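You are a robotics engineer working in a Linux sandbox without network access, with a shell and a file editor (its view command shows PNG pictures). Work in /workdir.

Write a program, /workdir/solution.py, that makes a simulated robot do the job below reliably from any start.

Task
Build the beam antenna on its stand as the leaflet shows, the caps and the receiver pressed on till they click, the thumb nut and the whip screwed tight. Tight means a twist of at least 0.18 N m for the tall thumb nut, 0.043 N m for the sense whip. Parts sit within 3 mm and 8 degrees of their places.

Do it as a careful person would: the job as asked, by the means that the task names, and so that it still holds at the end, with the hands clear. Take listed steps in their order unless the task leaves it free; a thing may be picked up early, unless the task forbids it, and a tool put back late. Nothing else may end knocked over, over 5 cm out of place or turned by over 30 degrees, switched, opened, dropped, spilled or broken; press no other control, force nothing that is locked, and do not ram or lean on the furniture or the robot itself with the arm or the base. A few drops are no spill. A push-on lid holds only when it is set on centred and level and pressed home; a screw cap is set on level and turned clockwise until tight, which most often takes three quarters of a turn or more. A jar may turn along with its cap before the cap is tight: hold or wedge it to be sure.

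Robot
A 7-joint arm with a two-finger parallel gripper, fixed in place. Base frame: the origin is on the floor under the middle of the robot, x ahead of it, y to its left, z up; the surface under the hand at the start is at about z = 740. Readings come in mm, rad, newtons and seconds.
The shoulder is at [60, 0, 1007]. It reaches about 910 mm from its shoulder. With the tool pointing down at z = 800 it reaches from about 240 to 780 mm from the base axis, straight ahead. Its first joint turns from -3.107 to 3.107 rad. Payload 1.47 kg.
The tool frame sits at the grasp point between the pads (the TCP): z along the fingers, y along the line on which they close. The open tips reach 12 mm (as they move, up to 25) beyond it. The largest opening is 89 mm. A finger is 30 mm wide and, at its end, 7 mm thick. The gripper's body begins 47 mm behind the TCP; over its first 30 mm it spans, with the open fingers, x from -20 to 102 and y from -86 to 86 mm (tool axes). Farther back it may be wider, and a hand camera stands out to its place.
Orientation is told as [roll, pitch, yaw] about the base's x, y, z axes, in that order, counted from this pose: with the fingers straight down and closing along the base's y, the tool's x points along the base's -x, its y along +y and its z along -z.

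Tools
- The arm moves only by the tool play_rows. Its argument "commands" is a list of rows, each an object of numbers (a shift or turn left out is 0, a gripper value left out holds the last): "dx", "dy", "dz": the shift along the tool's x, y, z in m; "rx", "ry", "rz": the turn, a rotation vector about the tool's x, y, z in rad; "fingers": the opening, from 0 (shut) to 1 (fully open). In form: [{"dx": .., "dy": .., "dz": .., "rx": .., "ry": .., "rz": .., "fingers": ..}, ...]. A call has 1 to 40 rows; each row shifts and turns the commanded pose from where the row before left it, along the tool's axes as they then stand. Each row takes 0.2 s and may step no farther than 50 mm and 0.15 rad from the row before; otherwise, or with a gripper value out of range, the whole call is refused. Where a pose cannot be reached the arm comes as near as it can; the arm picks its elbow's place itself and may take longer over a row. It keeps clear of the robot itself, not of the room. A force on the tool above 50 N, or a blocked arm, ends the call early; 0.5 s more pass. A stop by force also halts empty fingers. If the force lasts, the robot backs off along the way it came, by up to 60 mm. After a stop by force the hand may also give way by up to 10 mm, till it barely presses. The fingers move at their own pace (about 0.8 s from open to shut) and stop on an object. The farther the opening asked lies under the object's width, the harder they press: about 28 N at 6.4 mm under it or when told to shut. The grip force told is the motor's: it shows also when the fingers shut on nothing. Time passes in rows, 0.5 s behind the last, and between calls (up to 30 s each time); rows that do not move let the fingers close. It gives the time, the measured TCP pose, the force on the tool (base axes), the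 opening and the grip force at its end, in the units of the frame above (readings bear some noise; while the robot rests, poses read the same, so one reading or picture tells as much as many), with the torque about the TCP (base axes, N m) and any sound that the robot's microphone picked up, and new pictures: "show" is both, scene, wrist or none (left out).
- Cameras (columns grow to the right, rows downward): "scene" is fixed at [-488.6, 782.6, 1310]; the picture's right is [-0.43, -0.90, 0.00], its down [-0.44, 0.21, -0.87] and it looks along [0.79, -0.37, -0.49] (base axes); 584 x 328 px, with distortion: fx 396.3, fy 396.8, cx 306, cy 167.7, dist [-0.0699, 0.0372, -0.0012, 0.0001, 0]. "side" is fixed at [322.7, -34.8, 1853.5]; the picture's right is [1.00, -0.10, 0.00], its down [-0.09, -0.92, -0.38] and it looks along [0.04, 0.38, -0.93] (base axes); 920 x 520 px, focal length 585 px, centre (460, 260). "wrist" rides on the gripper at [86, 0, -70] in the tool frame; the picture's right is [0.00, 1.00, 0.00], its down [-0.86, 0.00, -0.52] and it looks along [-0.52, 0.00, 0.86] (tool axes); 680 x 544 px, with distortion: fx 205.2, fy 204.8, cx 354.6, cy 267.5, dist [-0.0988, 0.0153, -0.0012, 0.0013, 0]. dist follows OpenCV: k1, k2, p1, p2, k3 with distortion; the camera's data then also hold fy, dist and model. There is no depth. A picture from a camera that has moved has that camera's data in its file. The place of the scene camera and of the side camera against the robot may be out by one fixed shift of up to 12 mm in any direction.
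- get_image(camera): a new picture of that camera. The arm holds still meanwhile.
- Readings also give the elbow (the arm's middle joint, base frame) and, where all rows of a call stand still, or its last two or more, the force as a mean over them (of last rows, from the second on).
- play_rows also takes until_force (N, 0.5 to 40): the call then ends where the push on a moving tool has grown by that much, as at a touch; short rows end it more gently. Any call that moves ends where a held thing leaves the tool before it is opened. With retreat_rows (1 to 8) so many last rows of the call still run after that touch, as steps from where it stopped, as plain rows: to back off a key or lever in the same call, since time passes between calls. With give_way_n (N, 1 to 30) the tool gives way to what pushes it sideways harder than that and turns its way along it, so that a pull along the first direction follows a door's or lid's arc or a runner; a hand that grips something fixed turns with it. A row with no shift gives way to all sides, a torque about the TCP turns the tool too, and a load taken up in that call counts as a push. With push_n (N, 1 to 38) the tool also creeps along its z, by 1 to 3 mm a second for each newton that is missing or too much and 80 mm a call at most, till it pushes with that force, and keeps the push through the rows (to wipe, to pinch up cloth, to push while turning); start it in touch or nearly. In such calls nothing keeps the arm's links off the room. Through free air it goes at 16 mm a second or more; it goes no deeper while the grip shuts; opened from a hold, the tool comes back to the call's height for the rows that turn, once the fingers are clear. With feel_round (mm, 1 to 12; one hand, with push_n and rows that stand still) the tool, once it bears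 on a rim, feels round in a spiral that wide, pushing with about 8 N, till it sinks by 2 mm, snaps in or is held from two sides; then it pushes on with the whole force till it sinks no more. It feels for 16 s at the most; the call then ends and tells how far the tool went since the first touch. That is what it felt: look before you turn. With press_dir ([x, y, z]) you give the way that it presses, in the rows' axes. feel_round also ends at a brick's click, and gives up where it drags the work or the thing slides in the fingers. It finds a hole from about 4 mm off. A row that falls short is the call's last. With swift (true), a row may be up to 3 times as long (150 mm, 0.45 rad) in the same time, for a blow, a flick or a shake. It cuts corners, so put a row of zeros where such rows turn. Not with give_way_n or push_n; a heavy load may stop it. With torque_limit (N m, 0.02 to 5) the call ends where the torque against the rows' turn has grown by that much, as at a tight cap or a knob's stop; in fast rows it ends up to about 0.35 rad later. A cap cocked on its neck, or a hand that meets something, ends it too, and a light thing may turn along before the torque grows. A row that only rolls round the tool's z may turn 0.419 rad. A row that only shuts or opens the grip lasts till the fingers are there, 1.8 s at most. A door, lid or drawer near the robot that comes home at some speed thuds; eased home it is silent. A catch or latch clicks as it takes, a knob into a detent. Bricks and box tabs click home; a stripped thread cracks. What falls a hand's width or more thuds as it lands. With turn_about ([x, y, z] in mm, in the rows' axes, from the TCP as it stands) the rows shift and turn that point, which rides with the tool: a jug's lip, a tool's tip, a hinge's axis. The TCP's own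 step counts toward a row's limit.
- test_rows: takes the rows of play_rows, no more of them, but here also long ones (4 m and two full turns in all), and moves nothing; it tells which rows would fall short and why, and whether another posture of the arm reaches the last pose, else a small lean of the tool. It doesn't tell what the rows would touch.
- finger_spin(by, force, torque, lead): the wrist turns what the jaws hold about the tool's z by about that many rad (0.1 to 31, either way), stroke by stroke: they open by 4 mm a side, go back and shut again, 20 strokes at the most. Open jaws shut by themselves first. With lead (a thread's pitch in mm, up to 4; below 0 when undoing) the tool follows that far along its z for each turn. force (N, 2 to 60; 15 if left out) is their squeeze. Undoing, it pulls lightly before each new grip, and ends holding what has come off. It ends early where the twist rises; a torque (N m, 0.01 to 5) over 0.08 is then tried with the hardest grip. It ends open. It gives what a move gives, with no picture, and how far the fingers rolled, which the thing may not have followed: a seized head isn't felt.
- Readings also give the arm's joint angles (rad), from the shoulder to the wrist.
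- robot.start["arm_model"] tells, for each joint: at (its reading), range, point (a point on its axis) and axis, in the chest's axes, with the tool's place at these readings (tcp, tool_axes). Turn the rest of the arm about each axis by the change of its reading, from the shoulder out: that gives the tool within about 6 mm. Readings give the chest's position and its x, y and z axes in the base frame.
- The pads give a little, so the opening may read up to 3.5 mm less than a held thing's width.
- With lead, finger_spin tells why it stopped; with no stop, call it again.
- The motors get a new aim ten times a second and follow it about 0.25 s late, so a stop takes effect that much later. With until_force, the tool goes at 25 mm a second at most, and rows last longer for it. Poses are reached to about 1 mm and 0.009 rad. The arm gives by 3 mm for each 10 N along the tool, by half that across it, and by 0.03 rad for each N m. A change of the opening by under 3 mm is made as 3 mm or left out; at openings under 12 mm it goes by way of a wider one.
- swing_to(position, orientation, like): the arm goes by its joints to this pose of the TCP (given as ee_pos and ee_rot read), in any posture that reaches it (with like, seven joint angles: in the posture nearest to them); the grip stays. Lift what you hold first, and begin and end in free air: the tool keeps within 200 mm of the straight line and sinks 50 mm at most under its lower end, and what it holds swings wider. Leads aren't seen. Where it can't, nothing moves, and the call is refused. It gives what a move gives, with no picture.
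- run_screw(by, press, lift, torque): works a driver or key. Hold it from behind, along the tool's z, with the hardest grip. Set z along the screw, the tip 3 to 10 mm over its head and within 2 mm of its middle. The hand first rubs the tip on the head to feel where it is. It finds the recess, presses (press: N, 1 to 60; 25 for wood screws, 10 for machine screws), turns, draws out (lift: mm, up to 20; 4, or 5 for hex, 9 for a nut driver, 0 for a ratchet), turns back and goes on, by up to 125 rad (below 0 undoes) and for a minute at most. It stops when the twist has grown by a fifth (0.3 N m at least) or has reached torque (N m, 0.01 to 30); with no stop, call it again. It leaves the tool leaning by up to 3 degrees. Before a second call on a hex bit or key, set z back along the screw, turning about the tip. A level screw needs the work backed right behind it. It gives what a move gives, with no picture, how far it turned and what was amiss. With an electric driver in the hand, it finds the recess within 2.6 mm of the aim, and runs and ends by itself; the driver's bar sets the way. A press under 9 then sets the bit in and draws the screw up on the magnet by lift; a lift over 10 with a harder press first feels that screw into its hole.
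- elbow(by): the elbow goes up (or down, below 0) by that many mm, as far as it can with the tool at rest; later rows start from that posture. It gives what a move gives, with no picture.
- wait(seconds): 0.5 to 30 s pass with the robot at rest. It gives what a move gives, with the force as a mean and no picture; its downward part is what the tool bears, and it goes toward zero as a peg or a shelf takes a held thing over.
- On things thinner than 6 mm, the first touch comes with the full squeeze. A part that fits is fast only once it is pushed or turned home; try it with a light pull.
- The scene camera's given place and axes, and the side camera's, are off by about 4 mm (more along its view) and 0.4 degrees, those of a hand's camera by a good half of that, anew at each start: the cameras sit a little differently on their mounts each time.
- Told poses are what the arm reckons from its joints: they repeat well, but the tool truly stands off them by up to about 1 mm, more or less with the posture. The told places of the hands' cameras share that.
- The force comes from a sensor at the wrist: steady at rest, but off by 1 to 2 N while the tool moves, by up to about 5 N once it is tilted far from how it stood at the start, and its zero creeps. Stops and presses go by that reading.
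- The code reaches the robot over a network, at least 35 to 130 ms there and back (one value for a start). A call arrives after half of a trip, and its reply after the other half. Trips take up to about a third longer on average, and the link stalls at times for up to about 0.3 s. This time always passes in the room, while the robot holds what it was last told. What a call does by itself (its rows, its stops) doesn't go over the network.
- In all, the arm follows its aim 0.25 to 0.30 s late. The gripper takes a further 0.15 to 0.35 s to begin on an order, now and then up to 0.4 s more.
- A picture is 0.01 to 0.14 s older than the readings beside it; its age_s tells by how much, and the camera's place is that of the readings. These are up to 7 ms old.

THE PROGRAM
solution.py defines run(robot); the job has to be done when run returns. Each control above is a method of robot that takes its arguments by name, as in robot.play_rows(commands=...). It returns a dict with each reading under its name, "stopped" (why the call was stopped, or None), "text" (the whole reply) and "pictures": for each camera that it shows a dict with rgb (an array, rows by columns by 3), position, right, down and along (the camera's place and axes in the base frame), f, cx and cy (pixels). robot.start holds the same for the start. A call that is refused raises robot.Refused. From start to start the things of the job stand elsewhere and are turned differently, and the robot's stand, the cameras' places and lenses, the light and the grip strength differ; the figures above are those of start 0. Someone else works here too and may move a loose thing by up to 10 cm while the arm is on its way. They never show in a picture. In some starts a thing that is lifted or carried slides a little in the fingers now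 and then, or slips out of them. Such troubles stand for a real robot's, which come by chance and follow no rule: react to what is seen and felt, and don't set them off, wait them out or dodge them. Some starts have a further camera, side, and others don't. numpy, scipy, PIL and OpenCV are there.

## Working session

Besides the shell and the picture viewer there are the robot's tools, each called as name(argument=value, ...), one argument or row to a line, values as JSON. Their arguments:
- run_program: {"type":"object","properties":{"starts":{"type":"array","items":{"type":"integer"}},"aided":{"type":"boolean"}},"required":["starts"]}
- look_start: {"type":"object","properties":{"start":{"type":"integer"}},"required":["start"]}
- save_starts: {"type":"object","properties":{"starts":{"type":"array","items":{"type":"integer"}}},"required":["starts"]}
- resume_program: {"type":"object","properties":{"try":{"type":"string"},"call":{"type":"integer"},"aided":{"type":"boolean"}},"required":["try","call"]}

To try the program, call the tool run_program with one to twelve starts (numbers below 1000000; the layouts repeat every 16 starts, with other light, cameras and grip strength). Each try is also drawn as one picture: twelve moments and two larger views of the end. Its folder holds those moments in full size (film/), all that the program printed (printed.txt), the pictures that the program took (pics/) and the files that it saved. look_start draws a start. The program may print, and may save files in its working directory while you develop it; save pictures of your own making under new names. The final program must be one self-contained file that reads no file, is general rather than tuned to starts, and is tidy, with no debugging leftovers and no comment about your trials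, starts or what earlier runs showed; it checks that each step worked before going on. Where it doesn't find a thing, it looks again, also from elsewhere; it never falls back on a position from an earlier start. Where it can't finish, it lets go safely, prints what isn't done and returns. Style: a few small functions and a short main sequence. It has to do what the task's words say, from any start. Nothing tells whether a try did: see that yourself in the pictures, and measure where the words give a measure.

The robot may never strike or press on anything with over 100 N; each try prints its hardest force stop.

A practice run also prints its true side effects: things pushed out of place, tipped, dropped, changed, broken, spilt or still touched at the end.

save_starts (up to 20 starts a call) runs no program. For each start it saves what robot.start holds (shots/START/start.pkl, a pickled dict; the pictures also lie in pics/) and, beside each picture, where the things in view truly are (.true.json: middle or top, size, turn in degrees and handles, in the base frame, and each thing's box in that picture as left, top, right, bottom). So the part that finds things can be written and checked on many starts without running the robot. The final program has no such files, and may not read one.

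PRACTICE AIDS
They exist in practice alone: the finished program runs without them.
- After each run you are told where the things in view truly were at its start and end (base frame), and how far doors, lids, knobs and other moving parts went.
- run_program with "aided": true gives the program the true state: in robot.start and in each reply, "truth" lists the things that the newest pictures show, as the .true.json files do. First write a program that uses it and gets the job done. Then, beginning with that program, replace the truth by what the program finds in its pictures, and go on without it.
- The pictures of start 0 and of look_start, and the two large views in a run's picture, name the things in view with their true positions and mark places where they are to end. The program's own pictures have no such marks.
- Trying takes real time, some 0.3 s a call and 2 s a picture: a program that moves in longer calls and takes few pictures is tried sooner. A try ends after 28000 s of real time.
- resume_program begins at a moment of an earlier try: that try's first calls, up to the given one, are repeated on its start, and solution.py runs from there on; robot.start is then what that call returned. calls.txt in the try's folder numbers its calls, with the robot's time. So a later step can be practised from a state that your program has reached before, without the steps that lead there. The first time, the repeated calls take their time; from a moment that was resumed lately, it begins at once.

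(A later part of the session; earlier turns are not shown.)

```bash
cd /workdir; cat src/4_arm.py src/5_plan.py
```

```text
# ---------------------------------------------------------------- moving

CARRY = TABLE + 135                         # how high the hand and its load travel
DOWN = turn(X, 180)                         # fingers down, camera ahead


def cloud(bodies, spacing):
    """A lattice of points that fills the bounding box of each body."""
    return np.vstack([list(product(*[np.linspace(a, b, int((b - a) / spacing) + 2) for a, b in zip(c.min(0), c.max(0))]))
                      for c in bodies])


@lru_cache
def hand_points(opening):
    boxes = hand_boxes(opening)
    return np.vstack([cloud(boxes[:6], 5), cloud(boxes[6:], 12)])


def lifted(T, points):
    """The pose raised so that the points it carries clear the carrying height."""
    return shift(z=max(0, CARRY - apply(T, points)[:, 2].min())) @ T


class Relief:
    """How high the things stand over each 2 mm cell of the table."""

    def __init__(self, things):
        self.cells = grid((350, 100), 800, 2, TABLE)
        self.heights = {0: np.float32(self.cells[..., 2])}
        for thing in things:
            corners = apply(thing.T, thing.corners)
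            v, u = self.index(corners)
            window = np.s_[v.min():v.max() + 1, u.min():u.max() + 1]
            self.heights[0][window] = np.maximum(self.heights[0][window], from_above([thing], self.cells[window])[0])

    def index(self, points):
        u, v = np.clip(((points - self.cells[0, 0])[:, :2] / 2).round().astype(int), 0, len(self.cells) - 1).T
        return v, u

    def clearance(self, points, margin):
        """How high the lowest of the points is over all that lies within the margin around it."""
        if margin not in self.heights:
            self.heights[margin] = cv2.dilate(self.heights[0], np.ones((margin + 1, margin + 1), np.uint8))
        return (points[:, 2] - self.heights[margin][self.index(points)]).min()


class Linkage:
    """The arm's joints: where they put the tool, and how they reach a pose."""
    UPPER, FORE, CRANK, TOOL = 297.67, 351.16, 76, 246.8      # link lengths
    UPPER_BEND, ELBOW_BEND = 0.1773, 0.3998                   # angles built into the links

    def __init__(self, start):
        model, chest = start['arm_model'], pose(start['chest position'], np.transpose(start['chest axes']))
        self.at, (self.low, self.high) = np.array(model['at']), np.transpose(model['range'])
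        self.pivots, self.axes = apply(chest, model['point']), model['axis'] @ chest[:3, :3].T
        self.tool = chest @ pose(model['tcp'], np.transpose(model['tool_axes']))

    def place(self, q):
        """The tool's pose and points along the forearm and wrist, for the given joint angles."""
        T, pivots = np.eye(4), []
        for pivot, axis, angle in zip(self.pivots, self.axes, np.degrees(q - self.at)):
            pivots.append(apply(T, pivot))
            T = T @ pose(pivot) @ turn(axis, angle) @ pose(-pivot)
        return T @ self.tool, np.vstack([np.linspace(pivots[3], pivots[4], 6), pivots[6]])

    def solve(self, T, q7):
        """Joint angles, elbow up, for each roll of the tool; they hold where the returned misfit is zero."""
        R, crank = T[:3, :3], np.outer(np.cos(q7), T[:3, 0]) - np.outer(np.sin(q7), T[:3, 1])
        wrist, hinge = T[:3, 3] - self.TOOL * R[:, 2] - self.CRANK * crank - self.pivots[0], np.cross(crank, R[:, 2])
        cosine = ((wrist ** 2).sum(1) - self.UPPER ** 2 - self.FORE ** 2) / (2 * self.UPPER * self.FORE)
        q1, bend = np.arctan2(wrist[:, 1], wrist[:, 0]), np.arccos(np.clip(cosine, -1, 1))
        q2 = (np.arctan2(norm(wrist[:, :2], axis=1), wrist[:, 2]) - self.UPPER_BEND
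              - np.arctan2(self.FORE * np.sin(bend), self.UPPER + self.FORE * np.cos(bend)))
        q4 = bend + self.ELBOW_BEND
        fore = np.c_[np.sin(q2 + q4) * np.cos(q1), np.sin(q2 + q4) * np.sin(q1), np.cos(q2 + q4)]
        side = np.c_[-np.sin(q1), np.cos(q1), 0 * q1]
        q5 = np.arctan2((np.cross(side, hinge) * fore).sum(1), (side * hinge).sum(1))
        q6 = np.arctan2((np.cross(fore, R[:, 2]) * hinge).sum(1), fore @ R[:, 2])
        return np.c_[q1, q2, 0 * q1, q4, q5, q6, q7], (hinge * fore).sum(1)

    def postures(self, T, spare):
        """The joint angles that reach a pose; with spare, only those that keep well off the limits."""
        rolls, room = np.linspace(-3, 3, 61), 0.04 + 0.08 * spare
        misfit = self.solve(T, rolls)[1]
        i = np.nonzero(misfit[:-1] * misfit[1:] <= 0)[0]
        q = self.solve(T, rolls[i] + 0.1 * misfit[i] / (misfit[i] - misfit[i + 1] + 1e-12))[0]
        return q[((q > self.low + room) & (q < self.high - room)).all(1) & (q[:, 3] > self.ELBOW_BEND + 2 * room)]

    def clearance(self, q, relief, points):
        """How far the arm and the points that ride on its tool stay over the things."""
        T, forearm = self.place(q)
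        return min(relief.clearance(apply(T, points), 20), relief.clearance(forearm, 50) - 55)

    def posture(self, T, relief, points, spare=True):
        """The strain and angles of the easiest posture from which the tool can come straight down to a pose."""
        options = [(0.06 * top[6] ** 2 + 0.1 * top[4] ** 2 + max(-top[5], 0) + 0.15 / (q[3] - self.ELBOW_BEND) ** 2, top)
                   for q in self.postures(T, spare) if relief.clearance(self.place(q)[1], 50) > 72 + 16 * spare
                   for top in self.postures(lifted(T, points), spare)
                   if abs(top - q).max() < 1.1 - 0.3 * spare and self.clearance(top, relief, points) > 10 + 10 * spare]
        return min(options, key=lambda option: option[0], default=(np.inf, None))

    def route(self, start, end, relief, points):
        """Postures to pass through, with the shoulder raised on the way as far as it takes to clear all things."""
        for lifts in sorted(product((0, 0.25, 0.5), repeat=2), key=sum):
            stops, passed = [start, start - lifts[0] * np.eye(7)[1], end - lifts[1] * np.eye(7)[1], end], []
            for a, b in zip(stops, stops[1:]):
                passed += list(np.linspace(a, b, int(np.ceil(abs(b - a)[:6].max() / 1.1 - 1e-3)) + 1)[1:])
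            if all(self.clearance(q, relief, points) > 5 for a, b in zip(stops, stops[1:]) for q in np.linspace(a, b, 16)[1:]):
                return passed[:-1] + [end]
        raise Setback('there is no clear way for the arm')


class Arm:
    """The robot, with the pose it was last sent to (aim) and the pose it reads (T)."""

    def __init__(self, robot):
        self.robot, self.linkage, self.camera = robot, Linkage(robot.start), Camera()
        self.reply, self.T = robot.start, tool_pose(robot.start)
        self.aim = self.T

    def call(self, control, **arguments):
        try:
            self.reply = getattr(self.robot, control)(**arguments)
        except self.robot.Refused as refusal:
            raise Refusal(str(refusal))
        self.T = tool_pose(self.reply)
        stop = self.reply['stopped']
        if stop and 'asked' not in stop:
            self.aim = self.T
            raise Setback(stop)

    def told(self, words):
        return words in self.reply['text']

    def move(self, T, step=30, touch=None):
        """Goes straight to a pose, or till it feels the force of touch; tells whether it felt that."""
        start, way, spin = self.aim, T[:3, 3] - self.aim[:3, 3], twist(self.aim, T)
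        n = int(np.clip(np.ceil(max(norm(way) / step, norm(spin) / 0.1)), 1, 40))
        axes = [start[:3, :3] @ Rotation.from_rotvec(spin * i / n).as_matrix() for i in range(n)]
        rows = [dict(zip(('dx', 'dy', 'dz', 'rx', 'ry', 'rz'), (np.r_[way @ R / 1000, spin] / n).tolist())) for R in axes]
        self.call('play_rows', commands=rows, **({'until_force': touch} if touch else {}))
        felt = bool(self.reply['stopped'])
        self.aim = pose(way * ((self.T - T)[:3, 3] @ way) / (way @ way)) @ T if felt else T
        return felt

    def lower(self, T, step, touch):
        """Goes down to a pose by touch, trying on once if it is stopped well short; tells how far short it stays."""
        if self.move(T, step, touch) and self.T[2, 3] - T[2, 3] > 5:
            self.move(T, 2, touch)
        return self.T[2, 3] - T[2, 3]

    def swing(self, T, posture):
        angles = Rotation.from_matrix(T[:3, :3] * [-1, 1, -1]).as_euler('xyz')
        self.call('swing_to', position=T[:3, 3].tolist(), orientation=angles.tolist(), like=list(map(float, posture)))
        self.aim = T

    def rise(self, points):
        if apart(lifted(self.aim, points), self.aim) > 1:
            self.move(lifted(self.aim, points))

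    def travel(self, T, relief, points):
        """Goes up to the carrying height, and along at that height till it is over a pose."""
        self.rise(points)
        end = self.linkage.posture(T, relief, points, spare=False)[1]
        if end is None:
            raise Setback('a place is out of reach')
        for q in self.linkage.route(np.array(self.reply['joint angles']), end, relief, points):
            goal = lifted(T, points) if q is end else self.linkage.place(q)[0]
            try:
                self.swing(goal, q)
            except Refusal:
                self.swing(goal, self.reply['joint angles'])

    def open(self, width):
        self.call('play_rows', commands=[{'fingers': min(width / 89, 1)}])

    def holds(self, width):
        return -3.5 < self.reply['opening'] - width < 2.5 and self.reply['finger_force'] > 8

    def look(self):
        self.call('play_rows', commands=[{}], show='wrist')
        return View(self.camera, self.reply)

# ---------------------------------------------------------------- planning

SLACK = 14                                  # how much wider than a part the fingers open to take it


@dataclass
class Plan:
    grip: np.ndarray        # the tool's pose in the part's frame
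    width: float
    target: np.ndarray      # where the part is to go


def grips(part, target, mounting):
    """Ways to hold a part that leave the hand upright enough at the target, each with its awkwardness."""
    kind = part.kind
    holds = [(0, *hold) for hold in kind.holds] + [(1.5, *hold) for hold in kind.corner_holds if not mounting]
    for (weakness, point, axis, width), sign, pitch in product(holds, (1, -1), np.arange(-75, 76, 7.5)):
        across = sign * part.T[:3, :3] @ axis
        ahead = np.cross(Z, across)
        if abs(across[2]) < 0.15:
            level = pose(apply(part.T, point), np.c_[ahead / norm(ahead), across, np.cross(ahead / norm(ahead), across)])
            grip = inv(part.T) @ level @ turn(Y, pitch)
            tilt = np.degrees(np.arccos(np.clip(-target[2] @ grip[:, 2], -1, 1)))
            if tilt < 4 + (kind.lean if mounting else 62):
                yield weakness + (pitch / 45) ** 2 + (tilt / 45) ** 2, grip, width


def best_pads(part, grip, width, target, relief, mounting):
    """Slides the pads over the hold till the fingers touch nothing at either end; gives the cost and that grip."""
    best, points = (np.inf, None), np.vstack([hand_points(width + SLACK), hand_points(width + 3)])
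    for side, depth in product((0, 4, -4, 8, -8, 11.5, -11.5), (8, 6.5, 5, 3)):
        slid, cost = grip @ shift(side, 0, depth - fingertip(width)), (side / 10) ** 2 + ((8 - depth) / 6) ** 2
        if cost < min(best[0], 0.65 if mounting else np.inf):
            hand = apply(part.T @ slid, points)
            gap = relief.clearance(hand, 2)
            if gap > 1 and relief.clearance(apply(target @ slid, hand_points(width + 8)), 0) > 1:
                cost += 0.4 * max(2.9 - gap, 0) + 0.6 * (relief.clearance(hand, 6) < 1)
                if cost < best[0] and not part.touches(hand[hand[:, 2] < part.T[2, 3] + 40], 0.8):
                    best = cost, slid
    return best


def plan_move(arm, part, targets, relief, mounting=False):
    """The best way to take a part and bring it to one of the targets, which differ only in their heading."""
    def strain(T, width):
        return arm.linkage.posture(T @ shift(z=5 - fingertip(width)), relief, hand_points(width + SLACK))[0]

    options = [(cost + 0.2 * norm(twist(arm.T, part.T @ grip)), grip, width)
               for cost, grip, width in grips(part, targets[0], mounting)]
    least, best = np.inf, None
    for cost, grip, width in sorted(options, key=lambda option: option[0]):
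        if cost + 0.1 < least and (cost := cost + strain(part.T @ grip, width)) < least:
            strains = [strain(target @ grip, width) for target in targets]
            for i in np.argsort(strains)[:3]:
                if cost + strains[i] < least:
                    extra, slid = best_pads(part, grip, width, targets[i], relief, mounting)
                    if cost + strains[i] + extra < least:
                        least, best = cost + strains[i] + extra, Plan(slid, width, targets[i])
    return best


def seatings(kind, seat):
    """The poses in which a part may sit on its seat."""
    return [seat @ turn(Z, a) for a in range(0, 360, 30 if kind.round else 180 if kind in ELEMENTS else 360)]


def free_spots(part, things, taken):
    """Roomy places on the table between the things, best first."""
    cells = taken.cells[..., :2]
    v, u = taken.index(np.array([thing.T[:3, 3] for thing in things if thing.kind is not ROBOT]))
    table = cv2.fillConvexPoly(np.zeros(cells.shape[:2], np.uint8), cv2.convexHull(np.int32(np.c_[u, v])), 1)
    room = 2 * cv2.distanceTransform(np.uint8(taken.heights[0] == TABLE), cv2.DIST_L2, 3)
    worth = 200 + np.minimum(room, 75) - ((norm(cells, axis=2) - 500) / 40) ** 2 - norm(cells - part.T[:2, 3], axis=2) / 40
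    worth *= cv2.erode(table, np.ones((9, 9))) * (room > 32)
    for _ in range(10):
        v, u = np.unravel_index(worth.argmax(), worth.shape)
        if worth[v, u] > 0:
            yield pose(taken.cells[v, u])
        cv2.circle(worth, (int(u), int(v)), 25, 0, -1)


def plan_staging(arm, part, things, taken, rest, suits):
    """Poses on one free spot, resting in the given way, that suit what comes next and that the part can be put in."""
    relief = Relief([thing for thing in things if thing is not part])
    body = cloud([solid.corners for solid in part.solids], 8)
    for spot in free_spots(part, things, taken):
        poses = [spot @ turn(Z, a) @ rest for a in range(0, 360, 30)]
        poses = [T for T in poses if taken.clearance(apply(T, body) * [1, 1, 0] + TABLE * Z, 20) == 0]
        if poses and plan_move(arm, part, poses, relief):
            if part.kind.round and rest[2, 2] == 1:
                poses = poses if suits(poses[0]) else []
            else:
                poses = [T for T in poses if suits(T)]
            if poses and plan_move(arm, part, poses, relief):
                return poses
    return None


def plan_squeeze(arm, antenna, others):
    """A nearly level pose with one finger over the receiver and one under the boom, and the pose to come in from."""
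    around, relief, hand = Relief(others), Relief([antenna, *others]), hand_points(72)
    for yaw, dip in product((10, 18, 25), (12, 16, 20)):
        T = antenna.T @ shift(SOCKET + 13, 0, 77) @ turn(Z, -yaw) @ turn(X, -90 - dip) @ turn(Z, 180) @ shift(z=-fingertip(56))
        before = T @ shift(z=-50)
        if (min(around.clearance(apply(T, hand), 6), relief.clearance(apply(before, hand), 6)) > 3
                and np.isfinite(arm.linkage.posture(before, relief, hand)[0])):
            return T, before
    raise Setback('there is no room to press the receiver on')
```

```bash
cd /workdir; cat src/6_job.py
```

```text
# ---------------------------------------------------------------- the job

HOVER = 45                                      # how high over its grip the hand takes a last look at a part
NEARLY = (3, 3, 0.4, 0.003, 0.003, 0.02)        # how unsure the pose of the antenna is, once it has been seen
IN_HAND = (1, 0.5, 2, 0.005, 0.04, 0.005)       # how unsure the pose of a held part is, along the tool's axes
SEARCH = [(0, 0)] + [turn(Z, a + 20 * r)[:2, 0] * r for r, n in ((1.3, 4), (2.6, 8)) for a in range(0, 360, 360 // n)]


class Job:
    """What is known of the table, what is in the hand, and what is still to do."""

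    def __init__(self, robot):
        self.arm, self.steps = Arm(robot), list(STEPS)
        self.things = [Thing(ROBOT, pose(self.arm.linkage.pivots[0] * [1, 1, 0] + TABLE * Z))]
        self.antenna = self.held = self.plan = self.taken_from = None
        self.rounds = 0

    def besides(self, *things):
        return [thing for thing in self.things if thing not in things]

    def missing(self):
        kinds = [STAND, LEAFLET, HOLDER] + [kind for kind, _ in self.steps]
        for thing in self.things[1:]:
            kinds.remove(thing.kind)
        return kinds

    def pairs(self):
        """The known parts in the order of their steps, each with its seat."""
        pairs = {}
        for kind, seat in self.steps:
            parts = [thing for thing in self.besides(*pairs) if thing.kind is kind]
            if parts:
                pairs[min(parts, key=lambda part: apart(part.T, self.antenna.T @ seat))] = seat
        return list(pairs.items())

    def built(self, count):
        """The antenna as it will be after so many more steps."""
        antenna = Thing(STAND, self.antenna.T)
        antenna.add(self.antenna.solids[len(STAND.solids):])
        antenna.add([solid.moved(seat) for kind, seat in self.steps[:count] for solid in kind.solids])
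        return antenna

    def load(self):
        """Points that fill the hand and what it holds, in the tool frame."""
        points = hand_points(round(self.arm.reply['opening']))
        if self.held is None:
            return points
        return np.vstack([points, apply(inv(self.plan.grip), cloud([solid.corners for solid in self.held.solids], 12))])

    def travel(self, T):
        self.arm.travel(T, Relief(self.besides(self.held)), self.load())


def look_round(job):
    """Pictures of the whole table from above; each round takes them from other places."""
    job.rounds += 1
    job.arm.open(89)
    views = []
    for heading in np.arange(-60, 81, 35) + (0, 17, -12)[(job.rounds - 1) % 3]:
        out, pitch = (480, 20) if job.rounds % 2 else (440, 12)
        job.travel(job.things[0].T @ turn(Z, heading) @ shift(out, 0, 275) @ DOWN @ turn(Y, pitch))
        views.append(job.arm.look())
    if job.arm.camera.table is None:
        job.arm.camera.balance(views)
        calibrate(views, reaches=(12, 8, 4, 2))
    return views


def find_missing(job, views):
    for large in (True, False):
        kinds = [kind for kind in job.missing() if (kind in (STAND, LEAFLET, HOLDER, BOOM)) == large]
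        if kinds:
            job.things += Map(views, (400, 100), 800, job.things).find(kinds)


def study_stand(job, views):
    """Looks at the stand from close by, which gives its heading and calibrates the camera."""
    stand = next((thing for thing in job.things if thing.kind is STAND), None)
    if stand is None:
        raise Setback('the stand is not to be seen')
    outward, near = pose(stand.T[:3, 3]) @ turn(Z, bearing(stand.T[:3, 3])), []
    for heading in (80, 0, -80):
        job.travel(outward @ shift(-20, 0, 150) @ turn(Z, heading) @ DOWN)
        near.append(job.arm.look())
    guesses = [Thing(STAND, outward @ turn(Z, a)) for a in range(-150, -29, 15)]
    stand.T = max(guesses, key=lambda guess: fit(guess, near, job.besides(stand))).T
    calibrate(views + near, [thing for thing in job.things if thing.kind in (STAND, BOOM, *ELEMENTS)])
    for thing in job.things[1:]:
        fit(thing, best_views(thing, views + near, job.things), job.things, reaches=(3, 2))
    job.antenna = stand


def over_seat(job, views):
    """The part of the present step where it rests on or in its seat, if the views show it there."""
    kind, seat = job.steps[0]
    parts = [Thing(kind, job.antenna.T @ shift(z=height) @ seat) for height in np.arange(0, kind.entry, 6)]
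    views = best_views(parts[0], views, job.things)
    ratings = [fit(part, views, job.things, (1, 1, 3, 0.02, 0.02, 0.02), reaches=(3, 2, 2)) for part in parts]
    return [parts[np.argmax(ratings)]] if max(ratings) > 0.4 else []


def survey(job):
    """Finds all things anew, with a second round of pictures if some are missing."""
    views = look_round(job)
    job.things = [thing for thing in job.things if thing.kind in (ROBOT, LEAFLET) or thing is job.antenna]
    if job.antenna:
        fit(job.antenna, best_views(job.antenna, views, job.things), job.things, reaches=(12, 8, 4, 2))
        job.things += over_seat(job, views)
    find_missing(job, views)
    if job.missing():
        views += look_round(job)
        find_missing(job, views)
    if job.antenna is None:
        study_stand(job, views)


def locate(job, part):
    """Finds a part again from close by, also if it has been moved."""
    view, others = job.arm.look(), job.besides(part)
    found = [(search(part, [view], others) + 0.08, part)]
    found += [(search(thing, [view], others), thing)
              for _, thing in Map([view], part.T[:3, 3], 160, others).candidates(part.kind, 2)]
    rating, best = max((entry for entry in found if not any(other.overlaps(entry[1]) for other in others)),
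                       key=lambda entry: entry[0], default=(0, None))
    if rating < SEEN + 0.05:
        raise Setback(f'the {part.kind.name} is not where it was')
    part.T = best.T


def grasp(job, part, targets, mounting=False):
    """Shuts the fingers on a part in a way that suits one of the targets."""
    arm, relief = job.arm, Relief(job.besides(part))
    for look in range(5):
        plan = plan_move(arm, part, targets, relief, mounting)
        if plan is None:
            raise Setback(f'there is no way to take the {part.kind.name}')
        above = shift(z=HOVER) @ part.T @ plan.grip
        if look and apart(above, arm.aim) < 15 and norm(twist(arm.aim, above)) < 0.3:
            break
        arm.rise(job.load())
        arm.open(plan.width + SLACK)
        job.travel(part.T @ plan.grip)
        arm.move(above)
        locate(job, part)
    else:
        raise Setback(f'the {part.kind.name} does not stay put')
    arm.move(above)
    short = arm.lower(part.T @ plan.grip, 5, 4)
    if short > 4:
        raise Setback(f'something is in the way of the {part.kind.name}')
    if arm.reply['stopped']:
        arm.move(shift(z=1) @ arm.aim)
    arm.open(0)
    if not arm.holds(plan.width):
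        arm.open(plan.width + SLACK)
        raise Setback(f'the fingers missed the {part.kind.name}')
    offset = inv(part.T @ plan.grip) @ arm.T
    plan.grip = plan.grip @ shift(offset[0, 3], 0, offset[2, 3])
    job.held, job.plan, job.taken_from = part, plan, arm.aim


def carry(job, height):
    """Brings the held part to a height over its target, and sees there how it sits in the fingers."""
    arm, part, plan = job.arm, job.held, job.plan
    job.travel(plan.target @ plan.grip)
    arm.move(shift(z=height + 12) @ plan.target @ plan.grip)
    view = arm.look()
    part.T = arm.T @ inv(plan.grip)
    if not arm.holds(plan.width):
        raise Setback(f'the {part.kind.name} does not sit right in the fingers')
    if fit(part, [view], job.things, IN_HAND, arm.T[:3, :3], (10, 6, 3, 2, 2)) > SEEN / 2:
        plan.grip = inv(part.T) @ arm.T
    return view


def release(job, slack):
    job.arm.open(job.plan.width + slack)
    job.held = None
    job.arm.move(shift(z=HOVER) @ job.arm.aim)


def restage(job, part, poses):
    """Moves a part to one of the given poses on the table."""
    grasp(job, part, poses)
    carry(job, 0)
    if job.arm.lower(shift(z=-2) @ job.plan.target @ job.plan.grip, 2, 3) > 6:
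        raise Setback(f'the {part.kind.name} met something on its way down')
    part.T = job.plan.target
    release(job, SLACK)


def make_ready(job, part, seat, others):
    """Moves and turns a part on the table till it can go straight to its seat among the others; tells whether it can."""
    arm, kind, later = job.arm, part.kind, Relief(others)

    def mountable(T):
        return plan_move(arm, Thing(kind, T), seatings(kind, job.antenna.T @ seat), later, mounting=True)

    def raisable(T):
        return plan_move(arm, Thing(kind, T), seatings(kind, shift(*T[:2, 3], TABLE)), later)

    for _ in range(3):
        if mountable(part.T):
            return True
        finished = job.built(len(job.steps))
        finished.add([ELBOW_ROOM])
        taken = Relief([finished, *job.besides(part)])
        ways = [(rest, mountable) for rest in sorted(kind.rests, key=lambda rest: -rest[2, :3] @ part.T[2, :3])]
        ways = [(kind.rests[0], mountable), (kind.rests[1], raisable)] if kind.round else ways
        poses = next(filter(None, (plan_staging(arm, part, job.things, taken, *way) for way in ways)), None)
        if poses is None:
            break
        restage(job, part, poses)
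    return False


def lay_out(job):
    """Stands the screws up and moves the parts that the antenna would cover or that lie too far off."""
    pairs = job.pairs()
    for i, (part, seat) in enumerate(pairs):
        make_ready(job, part, seat, [job.built(i), *job.besides(job.antenna, *dict(pairs[:i + 1]))])


def insert(job):
    """Lines the held part up over its seat and lowers it, feeling around till it finds its way in."""
    arm, plan, kind = job.arm, job.plan, job.held.kind
    view, seat = carry(job, kind.entry), inv(job.antenna.T) @ plan.target
    if fit(job.antenna, [view], job.things, NEARLY, focus=plan.target[:3, 3]) < SEEN:
        raise Setback('the antenna is not where it was')
    for offset in SEARCH:
        goal = shift(*offset) @ job.antenna.T @ seat @ plan.grip
        over = shift(z=kind.entry + 2.5) @ goal
        arm.move(over)
        error = (over - arm.T)[:2, 3]
        arm.lower(shift(*error / 2, kind.bears - 1) @ goal, 2, 4)
        if arm.T[2, 3] - goal[2, 3] < kind.astray:
            return
        arm.move(over)
    raise Setback(f'the {kind.name} does not go on')


def press(job, seat):
    """Pushes a cap down till it clicks, leaning towards the stand so that the antenna does not tip."""
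    arm, start = job.arm, job.arm.aim
    inward = -0.4 * np.sign(seat[0, 3]) * np.clip((abs(seat[0, 3]) - 70) / 100, 0, 1)
    for _ in range(20):
        arm.move(pose(job.antenna.T[:3, :3] @ (inward, -0.25, -0.7)) @ arm.aim)
        if arm.told('snap') or arm.reply['force'][2] > 20 or arm.T[2, 3] < start[2, 3] - 7:
            break
    clicked = arm.told('snap') or arm.reply['force'][2] > 20
    arm.move(shift(z=-1) @ start, 3)
    if not clicked:
        raise Setback('the cap did not click')


def screw(job, torque):
    """Turns the held part clockwise till the twist has twice in a row risen to the torque."""
    arm, axis, stops = job.arm, job.arm.aim, 0
    for _ in range(10):
        arm.call('finger_spin', by=9.0, force=22, torque=torque, lead=1.0)
        arm.aim = arm.T
        stops = stops + 1 if arm.told('torque asked') else 0
        if stops == 2:
            return
        arm.move(shift(z=arm.T[2, 3] - axis[2, 3]) @ axis @ turn(Z, bearing((inv(axis) @ arm.T)[:, 0])))
    raise Setback('the thread does not tighten')


def squeeze(job, receiver):
    """Presses the receiver into its socket between the fingers, as a push from above would tip the stand."""
    arm = job.arm
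    T, before = plan_squeeze(arm, job.antenna, job.besides(job.antenna, receiver))
    arm.rise(job.load())
    arm.open(72)
    job.travel(before)
    arm.move(before, 20)
    if arm.move(T, 4, 4) and arm.move(T, 2, 4):
        arm.move(before, 10)
        raise Setback('the fingers do not get round the receiver')
    arm.open(0)
    clicked = arm.told('snap') or 53 < arm.reply['opening'] < 56
    arm.open(72)
    arm.move(before, 10)
    if not clicked:
        raise Setback('the receiver did not click')


def inspect(job, part, seat):
    """Checks by sight that the part sits on its seat, and where the antenna now stands."""
    view = job.arm.look()
    fit(job.antenna, [view], job.things, reaches=(10, 6, 3, 2))
    part.T = job.antenna.T @ seat
    rating = fit(part, [view], job.things, (1, 1, 5, 0.02, 0.02, 0.02))
    if rating < SEEN or apart(part.T, job.antenna.T @ seat) > 4:
        raise Setback(f'the {part.kind.name} does not sit on its seat')


def mount_next(job):
    kind, seat = job.steps[0]
    if kind in job.missing() and not any(thing.kind is kind for thing in job.things):
        raise Setback(f'the {kind.name} is not to be seen')
    part = job.pairs()[0][0]
    entered = apart(part.T, job.antenna.T @ seat) < kind.astray
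    if not entered and not make_ready(job, part, seat, job.besides(part)):
        raise Setback(f'there is no way to take the {kind.name}')
    grasp(job, part, seatings(kind, job.antenna.T @ seat), mounting=True)
    if not entered:
        insert(job)
    job.taken_from, part.T = None, job.antenna.T @ seat
    if kind is CAP:
        press(job, seat)
    if kind in (NUT, WHIP):
        screw(job, 0.25 if kind is NUT else 0.075)
    release(job, 8)
    inspect(job, part, seat)
    if kind is RECEIVER:
        squeeze(job, part)
    job.things.remove(part)
    job.antenna.add([solid.moved(seat) for solid in kind.solids])
    job.steps.pop(0)


def let_go(job):
    """Puts what is held back where it was taken from, unless it is on its seat, and lifts the hand clear."""
    arm = job.arm
    if job.held and job.taken_from is not None and arm.holds(job.plan.width):
        job.travel(job.taken_from)
        arm.lower(job.taken_from, 4, 3)
    if job.held:
        release(job, 8)
    arm.rise(job.load())


def persist(job, action, tries=5):
    """Does an action; after a setback it lets go, looks over the table again and starts the action anew."""
    for attempt in range(tries):
        try:
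            if attempt or job.antenna is None:
                let_go(job)
                survey(job)
            return action(job)
        except Setback as setback:
            print('Setback:', setback)
    raise Setback('too many setbacks')


def run(robot):
    job = Job(robot)
    try:
        persist(job, lay_out)
        while job.steps:
            persist(job, mount_next)
        print('The antenna is built.')
    except Setback:
        print('Not mounted:', ', '.join(kind.name for kind, _ in job.steps))
    try:
        let_go(job)
        job.arm.move(shift(z=60) @ job.arm.aim)
    except Setback as setback:
        print('The hand could not be drawn back:', setback)
```

```bash
cd /workdir; mkdir -p bak; cp -r src bak/src_ctx5_start; cat dev/dbg.py dev/dbglib.py dev/t_plan.py /tmp/pl.sh dev/res.py dev/summ.py dev/build.sh; nproc; free -g; ls runs | tail
```

```text
# ---- development hooks
import pickle as _pk, time as _tm, sys as _sys, base64 as _b64, traceback as _tb
np.set_printoptions(precision=2,suppress=True,linewidth=200)
_S=dict(calls=0,job=None,looks=[],depth=0,t=0,marks=[],quiet=0); _log=open('log.txt','w'); RESUME=None; STOP_AFTER=None
KINDS={x.name:x for x in [ROBOT,STAND,BOOM,HOLDER,LEAFLET,*ELEMENTS,RECEIVER,CAP,NUT,WHIP]}
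def _l(*a): print(f"{_S['calls']:4d} {_S['t']:6.1f}",'  '*_S['depth'],*a,file=_log,flush=True)
def _p(T): return f"[{T[0,3]:.1f} {T[1,3]:.1f} {T[2,3]:.1f}] y{bearing(T[:,0]):.1f} t{np.degrees(np.arccos(np.clip(T[2,2],-1,1))):.1f}"
def _state(j): return dict(things=[(t.kind.name,t.T.copy()) for t in j.things],left=len(j.steps),antenna=j.antenna is not None,offset=j.arm.camera.offset.copy(),table=j.arm.camera.table,aim=j.arm.aim,rounds=j.rounds,held=j.things.index(j.held) if j.held in j.things else None,grip=j.plan.grip if j.plan else None)
_call=Arm.call
def _c(self,control,**a):
    _S['calls']+=1; before=self.reply
    try: _call(self,control,**a)
    finally:
        r=self.reply; _S['t']=r.get('time_s',0)
        ex=[x for x in r['text'].split('\n') if x.startswith(('stopped','heard','fingers rolled','strokes','fell','row')) or 'short' in x] if r is not before else ['REFUSED']
        what=control[:5]+(f" n{len(a['commands'])}" if 'commands' in a else '')+(f" F{a['until_force']}" if 'until_force' in a else '')+(' look' if 'show' in a else '')+(f" o{a['commands'][0]['fingers']*89:.0f}" if 'commands' in a and 'fingers' in a['commands'][0] else '')
        _l('.',what,_p(self.T@DOWN),'F',np.array(r['force']),'o',r['opening'],r['finger_force'],*( [np.array(r['joint angles'])] if control=='swing_to' else []),*[e[:70] for e in ex])
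Arm.call=_c
_look=Arm.look
def _k(self):
    v=_look(self); r=dict(self.reply); r['pictures']={'wrist':{k:x for k,x in r['pictures']['wrist'].items() if k!='rgb'}}
    v.index=len(_S['looks']); _S['looks'].append(dict(reply=r,call=_S['calls'],state=_state(_S['job']),fits=[],by=_sys._getframe(1).f_code.co_name)); _l('look',v.index); return v
Arm.look=_k
_fit=fit
def fit(thing,views,others,*a,**k):
    T=thing.T.copy(); r=_fit(thing,views,others,*a,**k); by=_sys._getframe(1).f_code.co_name
    if by not in ('search','candidates','<listcomp>','<lambda>'):
        d=(thing.T-T)[:3,3]; tr=''
        for t in _S['job'].arm.reply.get('truth',[]) if len(views)==1 else []:
            c=apply(thing.T,(thing.corners.min(0)+thing.corners.max(0))/2)
            if thing.kind.name.split()[0] in t['name'] and norm((c-t['centre'])[:2])<25 and thing.kind is not STAND: tr=f"TRUTH err {c-t['centre']} yaw {t['yaw']} tilt {t.get('tilt')}"
        _l('fit',by,thing.kind.name,f'{r:.2f}',_p(thing.T),'moved',d,f'turned {np.degrees(norm(twist(T,thing.T))):.1f}',tr)
        if len(views)==1: _S['looks'][views[0].index]['fits'].append((thing.kind.name,T,thing.T.copy(),r))
    return r
_cands=Map.candidates
def _cd(self,kind,count):
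    out=list(_cands(self,kind,count))
    _l('cands',kind.name,*[f'{r:.2f}:{_p(t.T)}' for r,t in sorted(out,key=lambda e:-e[0])[:count]]); return out
Map.candidates=_cd
def _wrap(name):
    f=globals()[name]
    def g(job,*a,**k):
        _S['job']=job; t=_tm.process_time()
        _l(name.upper(),*[x.kind.name+_p(x.T) for x in a if isinstance(x,Thing)],*([job.steps[0][0].name] if name=='mount_next' else []))
        if name in ('mount_next','lay_out'):
            _S['marks'].append((name,_S['calls'],_state(job)))
            if name=='mount_next' and STOP_AFTER is not None and 16-len(job.steps)>=STOP_AFTER: raise KeyboardInterrupt
        _S['depth']+=1
        try:
            r=f(job,*a,**k)
            if name=='grasp': _l('plan width',job.plan.width,'grip',_p(job.plan.grip@DOWN),'target',_p(job.plan.target))
            if name=='survey': _l('offset',job.arm.camera.offset*[1,1,1,100,100,100],'missing',[x.name for x in job.missing()]); [_l(x.kind.name,_p(x.T)) for x in job.things]
            return r
        except Setback as e:
            if not hasattr(e,'seen'): e.seen=1; _l('SETBACK',e); e.args=(f"[call {_S['calls']} {name} step {16-len(job.steps)}] {e}"[:160],)
            raise
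        finally: _S['depth']-=1
    globals()[name]=g
for _n in 'look_round study_stand survey locate grasp carry release restage make_ready lay_out insert press screw squeeze inspect mount_next let_go'.split(): _wrap(_n)
_init=Job.__init__
def _i(self,robot):
    _S['job']=self
    if RESUME:
        st=_pk.loads(_b64.b64decode(RESUME)); robot.start.update(st['start']); _S['calls']=st['calls']
    _init(self,robot); _S['start']={k:robot.start[k] for k in ('arm_model','chest position','chest axes')}
    if RESUME:
        self.things=[Thing(KINDS[n],T) for n,T in st['things']]; self.steps=list(STEPS[16-st['left']:]); self.rounds=st['rounds']
        self.antenna=[t for t in self.things if t.kind is STAND][0]; self.antenna.add([s.moved(seat) for k,seat in STEPS[:16-st['left']] for s in k.solids])
        self.arm.camera.offset,self.arm.camera.table,self.arm.aim=st['offset'],st['table'],st['aim']
        if st['name']!='lay_out': globals()['lay_out']=lambda job:None
Job.__init__=_i
_run=run
def run(robot):
    t=_tm.time()
    try: _run(robot)
    except KeyboardInterrupt: pass
    except Exception: print(_tb.format_exc()[-900:]); _l(_tb.format_exc())
    finally:
        _pk.dump(dict(looks=_S['looks'],marks=_S['marks'],start=_S['start'],end=_state(_S['job'])),open('dbg.pkl','wb'))
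        print(f"calls {_S['calls']} looks {len(_S['looks'])} sim {_S['t']:.0f}s real {_tm.time()-t:.0f}s cpu {_tm.process_time():.0f}s")
_search=search
def search(thing,views,others):
    T=thing.T.copy(); r=_search(thing,views,others)
    if r>0.2 or _sys._getframe(1).f_code.co_name=='locate':
        _l('search',thing.kind.name,f'{r:.2f}',_p(thing.T),'moved',(thing.T-T)[:3,3],*[f"TRUTH err {thing.middle()-t['centre']} yaw {t['yaw']}" for t in _S['job'].arm.reply.get('truth',[]) if thing.kind.name.split()[0] in t['name'] and norm((thing.middle()-t['centre'])[:2])<15])
        if len(views)==1: _S['looks'][views[0].index]['fits'].append((thing.kind.name,T,thing.T.copy(),r))
    return r
exec(open('/workdir/dev/env.py').read())
from PIL import Image
KINDS={x.name:x for x in [ROBOT,STAND,BOOM,HOLDER,LEAFLET,*ELEMENTS,RECEIVER,CAP,NUT,WHIP]}
class Run:
    def __init__(s,name):
        s.dir=glob.glob(f'/workdir/runs/{name}*')[0]; s.d=pickle.load(open(s.dir+'/dbg.pkl','rb')); s.looks=s.d['looks']
        s.pics=sorted([f for f in glob.glob(s.dir+'/pics/*_wrist.png') if not os.path.basename(f).startswith('000')],key=lambda f:int(os.path.basename(f).split('_')[0]))[-len(s.looks):]
    def reply(s,i):
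        r=dict(s.looks[i]['reply']); r['pictures']={'wrist':dict(r['pictures']['wrist'],rgb=np.array(Image.open(s.pics[i]).convert('RGB')))}; return r
    def camera(s):
        c=Camera(); c.offset,c.table=s.d['end']['offset'].copy(),s.d['end']['table']; return c
    def view(s,i,cam=None): return View(cam or s.camera(),s.reply(i))
    def things(s,i):
        st=s.looks[i]['state']; th=[Thing(KINDS[n],T.copy()) for n,T in st['things']]
        for a in th:
            if a.kind is STAND: a.add([x.moved(seat) for k,seat in STEPS[:16-st['left']] for x in k.solids])
        return th
def raw(view,at,half,size=400,gain=0.55,text=''):
    c=view.project(np.array([at]))[0]; k=size/2/half
    M=np.array([[k,0,size/2-c[0]*k],[0,k,size/2-c[1]*k]])
    im=cv2.warpAffine((np.clip(view.image[:,:,::-1]*gain,0,1)**0.8*255).astype(np.uint8),M,(size,size),flags=cv2.INTER_CUBIC)
    cv2.putText(im,text,(4,14),0,0.45,(255,255,0),1); return im
exec(open('/workdir/dev/env.py').read())
KINDS={x.name:x for x in [STAND,BOOM,HOLDER,LEAFLET,*ELEMENTS,RECEIVER,CAP,NUT,WHIP]}
class Fake:
    class Refused(Exception): pass
    def __init__(s,start): s.start=start
def desc(job,part,plan):
    a=part.T@plan.grip; b=plan.target@plan.grip; hold=[h for h in [*part.kind.holds,*part.kind.corner_holds] if h[2]==plan.width]
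    p=min([apply(inv(plan.grip),h[0]) for h in hold],key=lambda p:norm(p-[0,0,20]))
    return f"{part.kind.name.split()[0]}[r{norm(part.T[:2,3]):.0f} t{np.degrees(np.arccos(min(1,-a[2,2]))):.0f}/{np.degrees(np.arccos(min(1,-b[2,2]))):.0f} s{p[0]:.0f} d{fingertip(plan.width)-p[2]:.1f} w{plan.width:.0f}]"
def go(job,T,n):
    relief=Relief(job.besides(job.held)); pts=job.load(); end=job.arm.linkage.posture(T,relief,pts,False)[1]
    if end is None: n.append('UNREACH'); return
    try: r=job.arm.linkage.route(job.q,end,relief,pts); n.append(len(r))
    except Setback: n.append('NOROUTE')
    job.q=end; job.arm.T=T
def fake_move(job,part,targets,lean,tag):
    plan=plan_move(job.arm,part,targets,Relief(job.besides(part)),tag!='*'); n=[]
    job.arm.reply=dict(opening=plan.width+14); go(job,part.T@plan.grip,n); job.held,job.plan=part,plan; job.arm.reply=dict(opening=plan.width); go(job,plan.target@plan.grip,n); job.held=None
    d=desc(job,part,plan)
    if tag=='*' or any(isinstance(x,str) for x in n) or 't0/0 s0' not in d.replace('s-0','s0'): out.append(tag+d+''.join(x for x in n if isinstance(x,str)))
    job.plan=plan
def grasp(job,part,poses): fake_move(job,part,poses,0,'*')
def draw(job,full=0):
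    cells=grid((450,100),680,2.5,TABLE); th=job.things+([job.built(16)] if full else [])
    h,c=from_above(th,cells); return np.clip(np.nan_to_num(c,nan=0.2)*130,0,255)[::-1,60:-60,::-1].copy()
def carry(job,h): pass
def release(job,s): pass
for s in map(int,sys.argv[1:]):
    t0=time.time(); st=pickle.load(open(f'/workdir/data/survey{s}.pkl','rb'))[0]; job=Job(Fake(st)); job.arm.lower=lambda *a:0; out=[]
    job.things+=[Thing(KINDS[n],T) for n,T in pickle.load(open(f'/workdir/data/found{s}.pkl','rb'))]
    if s==0 and ELEMENTS[0] in job.missing(): job.things.append(Thing(ELEMENTS[0],shift(842,338,TABLE)@turn(Z,47)))
    if s==8 and CAP in job.missing(): job.things.append(Thing(CAP,shift(*max([t['centre'] for t in truths(8) if 'cap' in t['name']],key=lambda c:norm(c[:2]))[:2],TABLE)))
    a=job.antenna=[t for t in job.things if t.kind is STAND][0]; lf=[t for t in job.things if t.kind is LEAFLET][0]
    a.T=pose(a.T[:3,3])@turn(Z,45*round(bearing(lf.T[:,1])/45)-90); job.q=np.array([0,-.1,0,2.1,0,.95,0])
    before=draw(job); lay_out(job); t1=time.time(); cv2.imwrite(f'/tmp/p{s}.png',np.uint8(draw(job,1)*0.7+0.3*before))
    while job.steps:
        kind,seat=job.steps[0]; part=job.pairs()[0][0]
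        if not make_ready(job,part,seat,job.besides(part)): out.append('FAIL '+kind.name+str(part.T[:2,3].round()))
        else: fake_move(job,part,seatings(kind,a.T@seat),kind.lean,'')
        job.things.remove(part); a.add([x.moved(seat) for x in kind.solids]); job.steps.pop(0)
        if kind is RECEIVER:
            try: T,b=plan_squeeze(job.arm,a,job.besides(a)); n=[]; job.arm.reply=dict(opening=72); go(job,b,n); out.append(f'sq{n}')
            except Setback as e: out.append('NO SQUEEZE')
    print(f'{s:2d} {t1-t0:.0f}+{time.time()-t1:.0f}s',' '.join(out),flush=True)
cd /workdir; (timeout 560 python3 dev/t_plan.py 0 2 4 6 8 10 12 14 > /tmp/a.txt 2>&1 & timeout 560 python3 dev/t_plan.py 1 3 5 7 9 11 13 15 > /tmp/b.txt 2>&1; wait); sort -n /tmp/a.txt /tmp/b.txt
python3 - <<'P'
import cv2,numpy as np
ims=[cv2.imread(f'/tmp/p{s}.png') for s in range(16)]
cv2.imwrite('/tmp/v.png',np.vstack([np.hstack(ims[i:i+4]) for i in range(0,16,4)]))
P
# dev/res.py RUN_DIR STEP|lay_out [STOP_AFTER] -> writes /tmp/resume.py, prints the call number
import sys,pickle,base64
d=pickle.load(open(f'/workdir/runs/{sys.argv[1]}/dbg.pkl','rb'))
for name,calls,st in d['marks']:
    if (sys.argv[2]=='lay_out' and name=='lay_out') or (name=='mount_next' and str(16-st['left'])==sys.argv[2]):
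        st.update(name=name,calls=calls,start=d['start'])
        open('/tmp/resume.py','w').write(f"RESUME={base64.b64encode(pickle.dumps(st))!r}\nSTOP_AFTER={sys.argv[3] if len(sys.argv)>3 else None}\n"); print('resume at call',calls); break
# one-line evidence per run: snaps, torque stops, insert tries, min ratings, setbacks
import sys,glob,re
for d in sorted([x for a in sys.argv[1:] for x in glob.glob(f'/workdir/runs/{a}*')],key=lambda d:(d.split('/')[-1][:3],int(d.split('start')[-1]))):
    L=open(d+'/log.txt').read().split('\n'); ph=None; step=None; snaps=[]; tries={}; tq=0; r={}; mf=0; rest=0; sq=[]
    for l in L:
        w=l.split()
        if len(w)<3: continue
        if w[2].isupper() and w[2]!='SETBACK':
            if w[2]=='MOUNT_NEXT': step=' '.join(w[3:4])+'@'+w[0]
            if w[2] in('INSERT','PRESS','SCREW','SQUEEZE','RELEASE','INSPECT','GRASP','LET_GO'): ph=w[2]
            if w[2]=='PRESS': snaps.append('-')
            if w[2]=='RESTAGE': rest+=1
        if w[2]=='.':
            m=re.search(r'F \[\s*(\S+)\s+(\S+)\s+(\S+)\s*\]',l)
            if ph=='PRESS' and 'snap' in l: snaps[-1]=f'{float(m[3]):.0f}'
            elif ph=='SQUEEZE' and ' o0 ' in l: sq.append(('snap' if 'snap' in l else 'nosnap')+l.split(' o ')[1].split()[0])
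            elif 'snap' in l: sq.append('snap in '+ph)
            if ph=='INSERT' and ' F4 ' in l: tries[step]=tries.get(step,0)+1
            if 'twist at the wrist' in l: tq+=1
            if 'thud' in l: sq.append('thud@'+w[0])
            if 'REFUSED' in l: sq.append('refused@'+w[0])
        m=re.search(r'fit (\w+) ([a-z ]+) (-?\d\.\d\d) ',l)
        if m and m[1] in('carry','insert','inspect'):
            k=m[1][:4]+('A' if m[2]=='stand' else ''); r[k]=min(r.get(k,(9,)),(float(m[3]),m[2].split()[0]+'@'+w[0]))
    print(d.split('/')[-1],'restaged',rest,'snapN',','.join(snaps),sq,'tq',tq,'retries',{k:v for k,v in tries.items() if v>1},' '.join(f'{k}:{v[0]:.2f}({v[1]})' for k,v in r.items()))
#!/bin/bash
# dev/build.sh [dbg [extra.py]]
cd /workdir
python3 - "$@" <<'P'
import glob,sys
parts=[open(f).read().strip('\n') for f in sorted(glob.glob('src/*.py'))]
if len(sys.argv)>1: parts+=[open('dev/dbg.py').read()]+[open(f).read() for f in sys.argv[2:]]
open('solution.py','w').write('\n\n\n'.join(parts)+'\n')
P
python3 -c "import ast;ast.parse(open('solution.py').read())" && wc -l solution.py
2
               total        used        free      shared  buff/cache   available
Mem:               3           0           3           0           0           3
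Swap:              0           0           0
028_start1
029_start1
030_start1
031_start1
032_start1
032_start2
032_start3
033_start1
033_start2
033_start3
```

```bash
cd /workdir; for s in 1 2 3; do cat runs/033_start$s/printed.txt | cut -c1-200; done; ls runs/033_start1; grep -n "left the tool\|thud" runs/033_start*/log.txt | cut -c1-260
```

```text
The antenna is built.
calls 467 looks 68 sim 1066s real 1554s cpu 132s
Setback: [call 174 insert step 4] the antenna is not where it was
The antenna is built.
calls 481 looks 71 sim 1090s real 1577s cpu 127s
Setback: [call 41 locate step 0] the orange element is not where it was
Setback: [call 93 carry step 0] stopped in row 5: the held thing left the tool; the commanded pose is now the measured one
Setback: [call 308 carry step 7] the held thing left the tool; the commanded pose is now the measured one
The antenna is built.
calls 585 looks 90 sim 1271s real 1793s cpu 203s
calls.txt
dbg.pkl
film
film.png
log.txt
pics
printed.txt
solution.py
runs/033_start3/log.txt:285:  93  237.6          . play_ n5 [147.1 736.1 909.0] y65.0 t15.3 F [ 0.6 -1.1  0.6] o 0.0 23.2 heard: thud stopped in row 5: the held thing left the tool; the commanded pose is 
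runs/033_start3/log.txt:286:  93  237.6          SETBACK stopped in row 5: the held thing left the tool; the commanded pose is now the measured one
runs/033_start3/log.txt:768: 308  779.2        . swing [592.6 216.1 903.1] y39.0 t0.3 F [-1.3  2.4  1.2] o 0.0 19.8 [ 0.39  0.41 -0.01  1.69 -0.    1.04 -0.29] heard: thud stopped: the held thing left the tool; the commanded pose is now the m
runs/033_start3/log.txt:769: 308  779.2        SETBACK the held thing left the tool; the commanded pose is now the measured one
```

```bash
cd /workdir; for s in 1 3; do grep -n -B7 -A3 "left the tool" runs/033_start$s/log.txt | cut -c1-200; echo; done
```

```text
278-  89  229.3            search cap 0.68 [148.0 737.5 740.0] y5.5 t0.0 moved [ 0.01 -0.02 -0.  ] TRUTH err [-0.02  1.49  0.5 ] yaw -10.0
279-  89  229.3            search cap 0.57 [140.4 739.8 748.0] y53.4 t90.0 moved [ 0.39  2.54 -0.01] TRUTH err [-1.55 -0.67  0.98] yaw -10.0
280-  90  232.0          . play_ n1 [146.5 736.4 816.5] y65.1 t15.3 F [ 0.2 -1.   0.7] o 29.6 0.2
281-  91  234.4          . play_ n9 F4 [146.6 735.7 771.2] y65.1 t15.3 F [ 0.3 -1.   0.6] o 29.6 0.0
282-  92  235.8          . play_ n1 o0 [146.7 735.8 772.3] y65.1 t15.3 F [ 0.4 -1.   1. ] o 15.1 27.7
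283-  92  235.8          plan width 16 grip [1.0 1.7 32.5] y-120.0 t15.0 target [52.0 460.0 740.0] y-150.0 t0.0
284-  92  235.8        CARRY
285:  93  237.6          . play_ n5 [147.1 736.1 909.0] y65.0 t15.3 F [ 0.6 -1.1  0.6] o 0.0 23.2 heard: thud stopped in row 5: the held thing left the tool; the commanded pose is 
286:  93  237.6          SETBACK stopped in row 5: the held thing left the tool; the commanded pose is now the measured one
287-  93  237.6  LET_GO
288-  93  237.6    RELEASE
289-  94  239.0      . play_ n1 o24 [147.1 736.1 909.0] y65.0 t15.3 F [ 0.5 -0.9  0.6] o 23.9 0.2
--
761- 304  772.3      . play_ n1 [672.8 -16.9 812.8] y-8.4 t0.0 F [ 0.5 -0.7  0.6] o 35.7 0.0
762- 305  774.7      . play_ n9 F4 [672.8 -16.7 767.5] y-8.4 t0.0 F [ 0.4 -0.7  0.5] o 35.7 0.1
763- 306  775.9      . play_ n1 o0 [672.9 -16.6 767.7] y-8.4 t0.0 F [ 0.2 -0.7  0.7] o 22.1 28.0
764- 306  775.9      plan width 22 grip [-0.0 -0.2 27.9] y-90.0 t0.0 target [574.1 240.3 806.4] y135.8 t0.1
765- 306  775.9    INSERT
766- 306  775.9      CARRY
767- 307  777.7        . play_ n5 [672.6 -16.8 903.3] y-8.4 t0.0 F [ 0.3 -0.7  0.3] o 22.1 27.5
768: 308  779.2        . swing [592.6 216.1 903.1] y39.0 t0.3 F [-1.3  2.4  1.2] o 0.0 19.8 [ 0.39  0.41 -0.01  1.69 -0.    1.04 -0.29] heard: thud stopped: the held thing left the tool; the commanded
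769: 308  779.2        SETBACK the held thing left the tool; the commanded pose is now the measured one
770- 308  779.2  LET_GO
771- 308  779.2    RELEASE
772- 309  780.5      . play_ n1 o30 [595.2 209.6 902.9] y38.4 t0.6 F [ 0.4 -0.7  0.5] o 30.0 0.0
```

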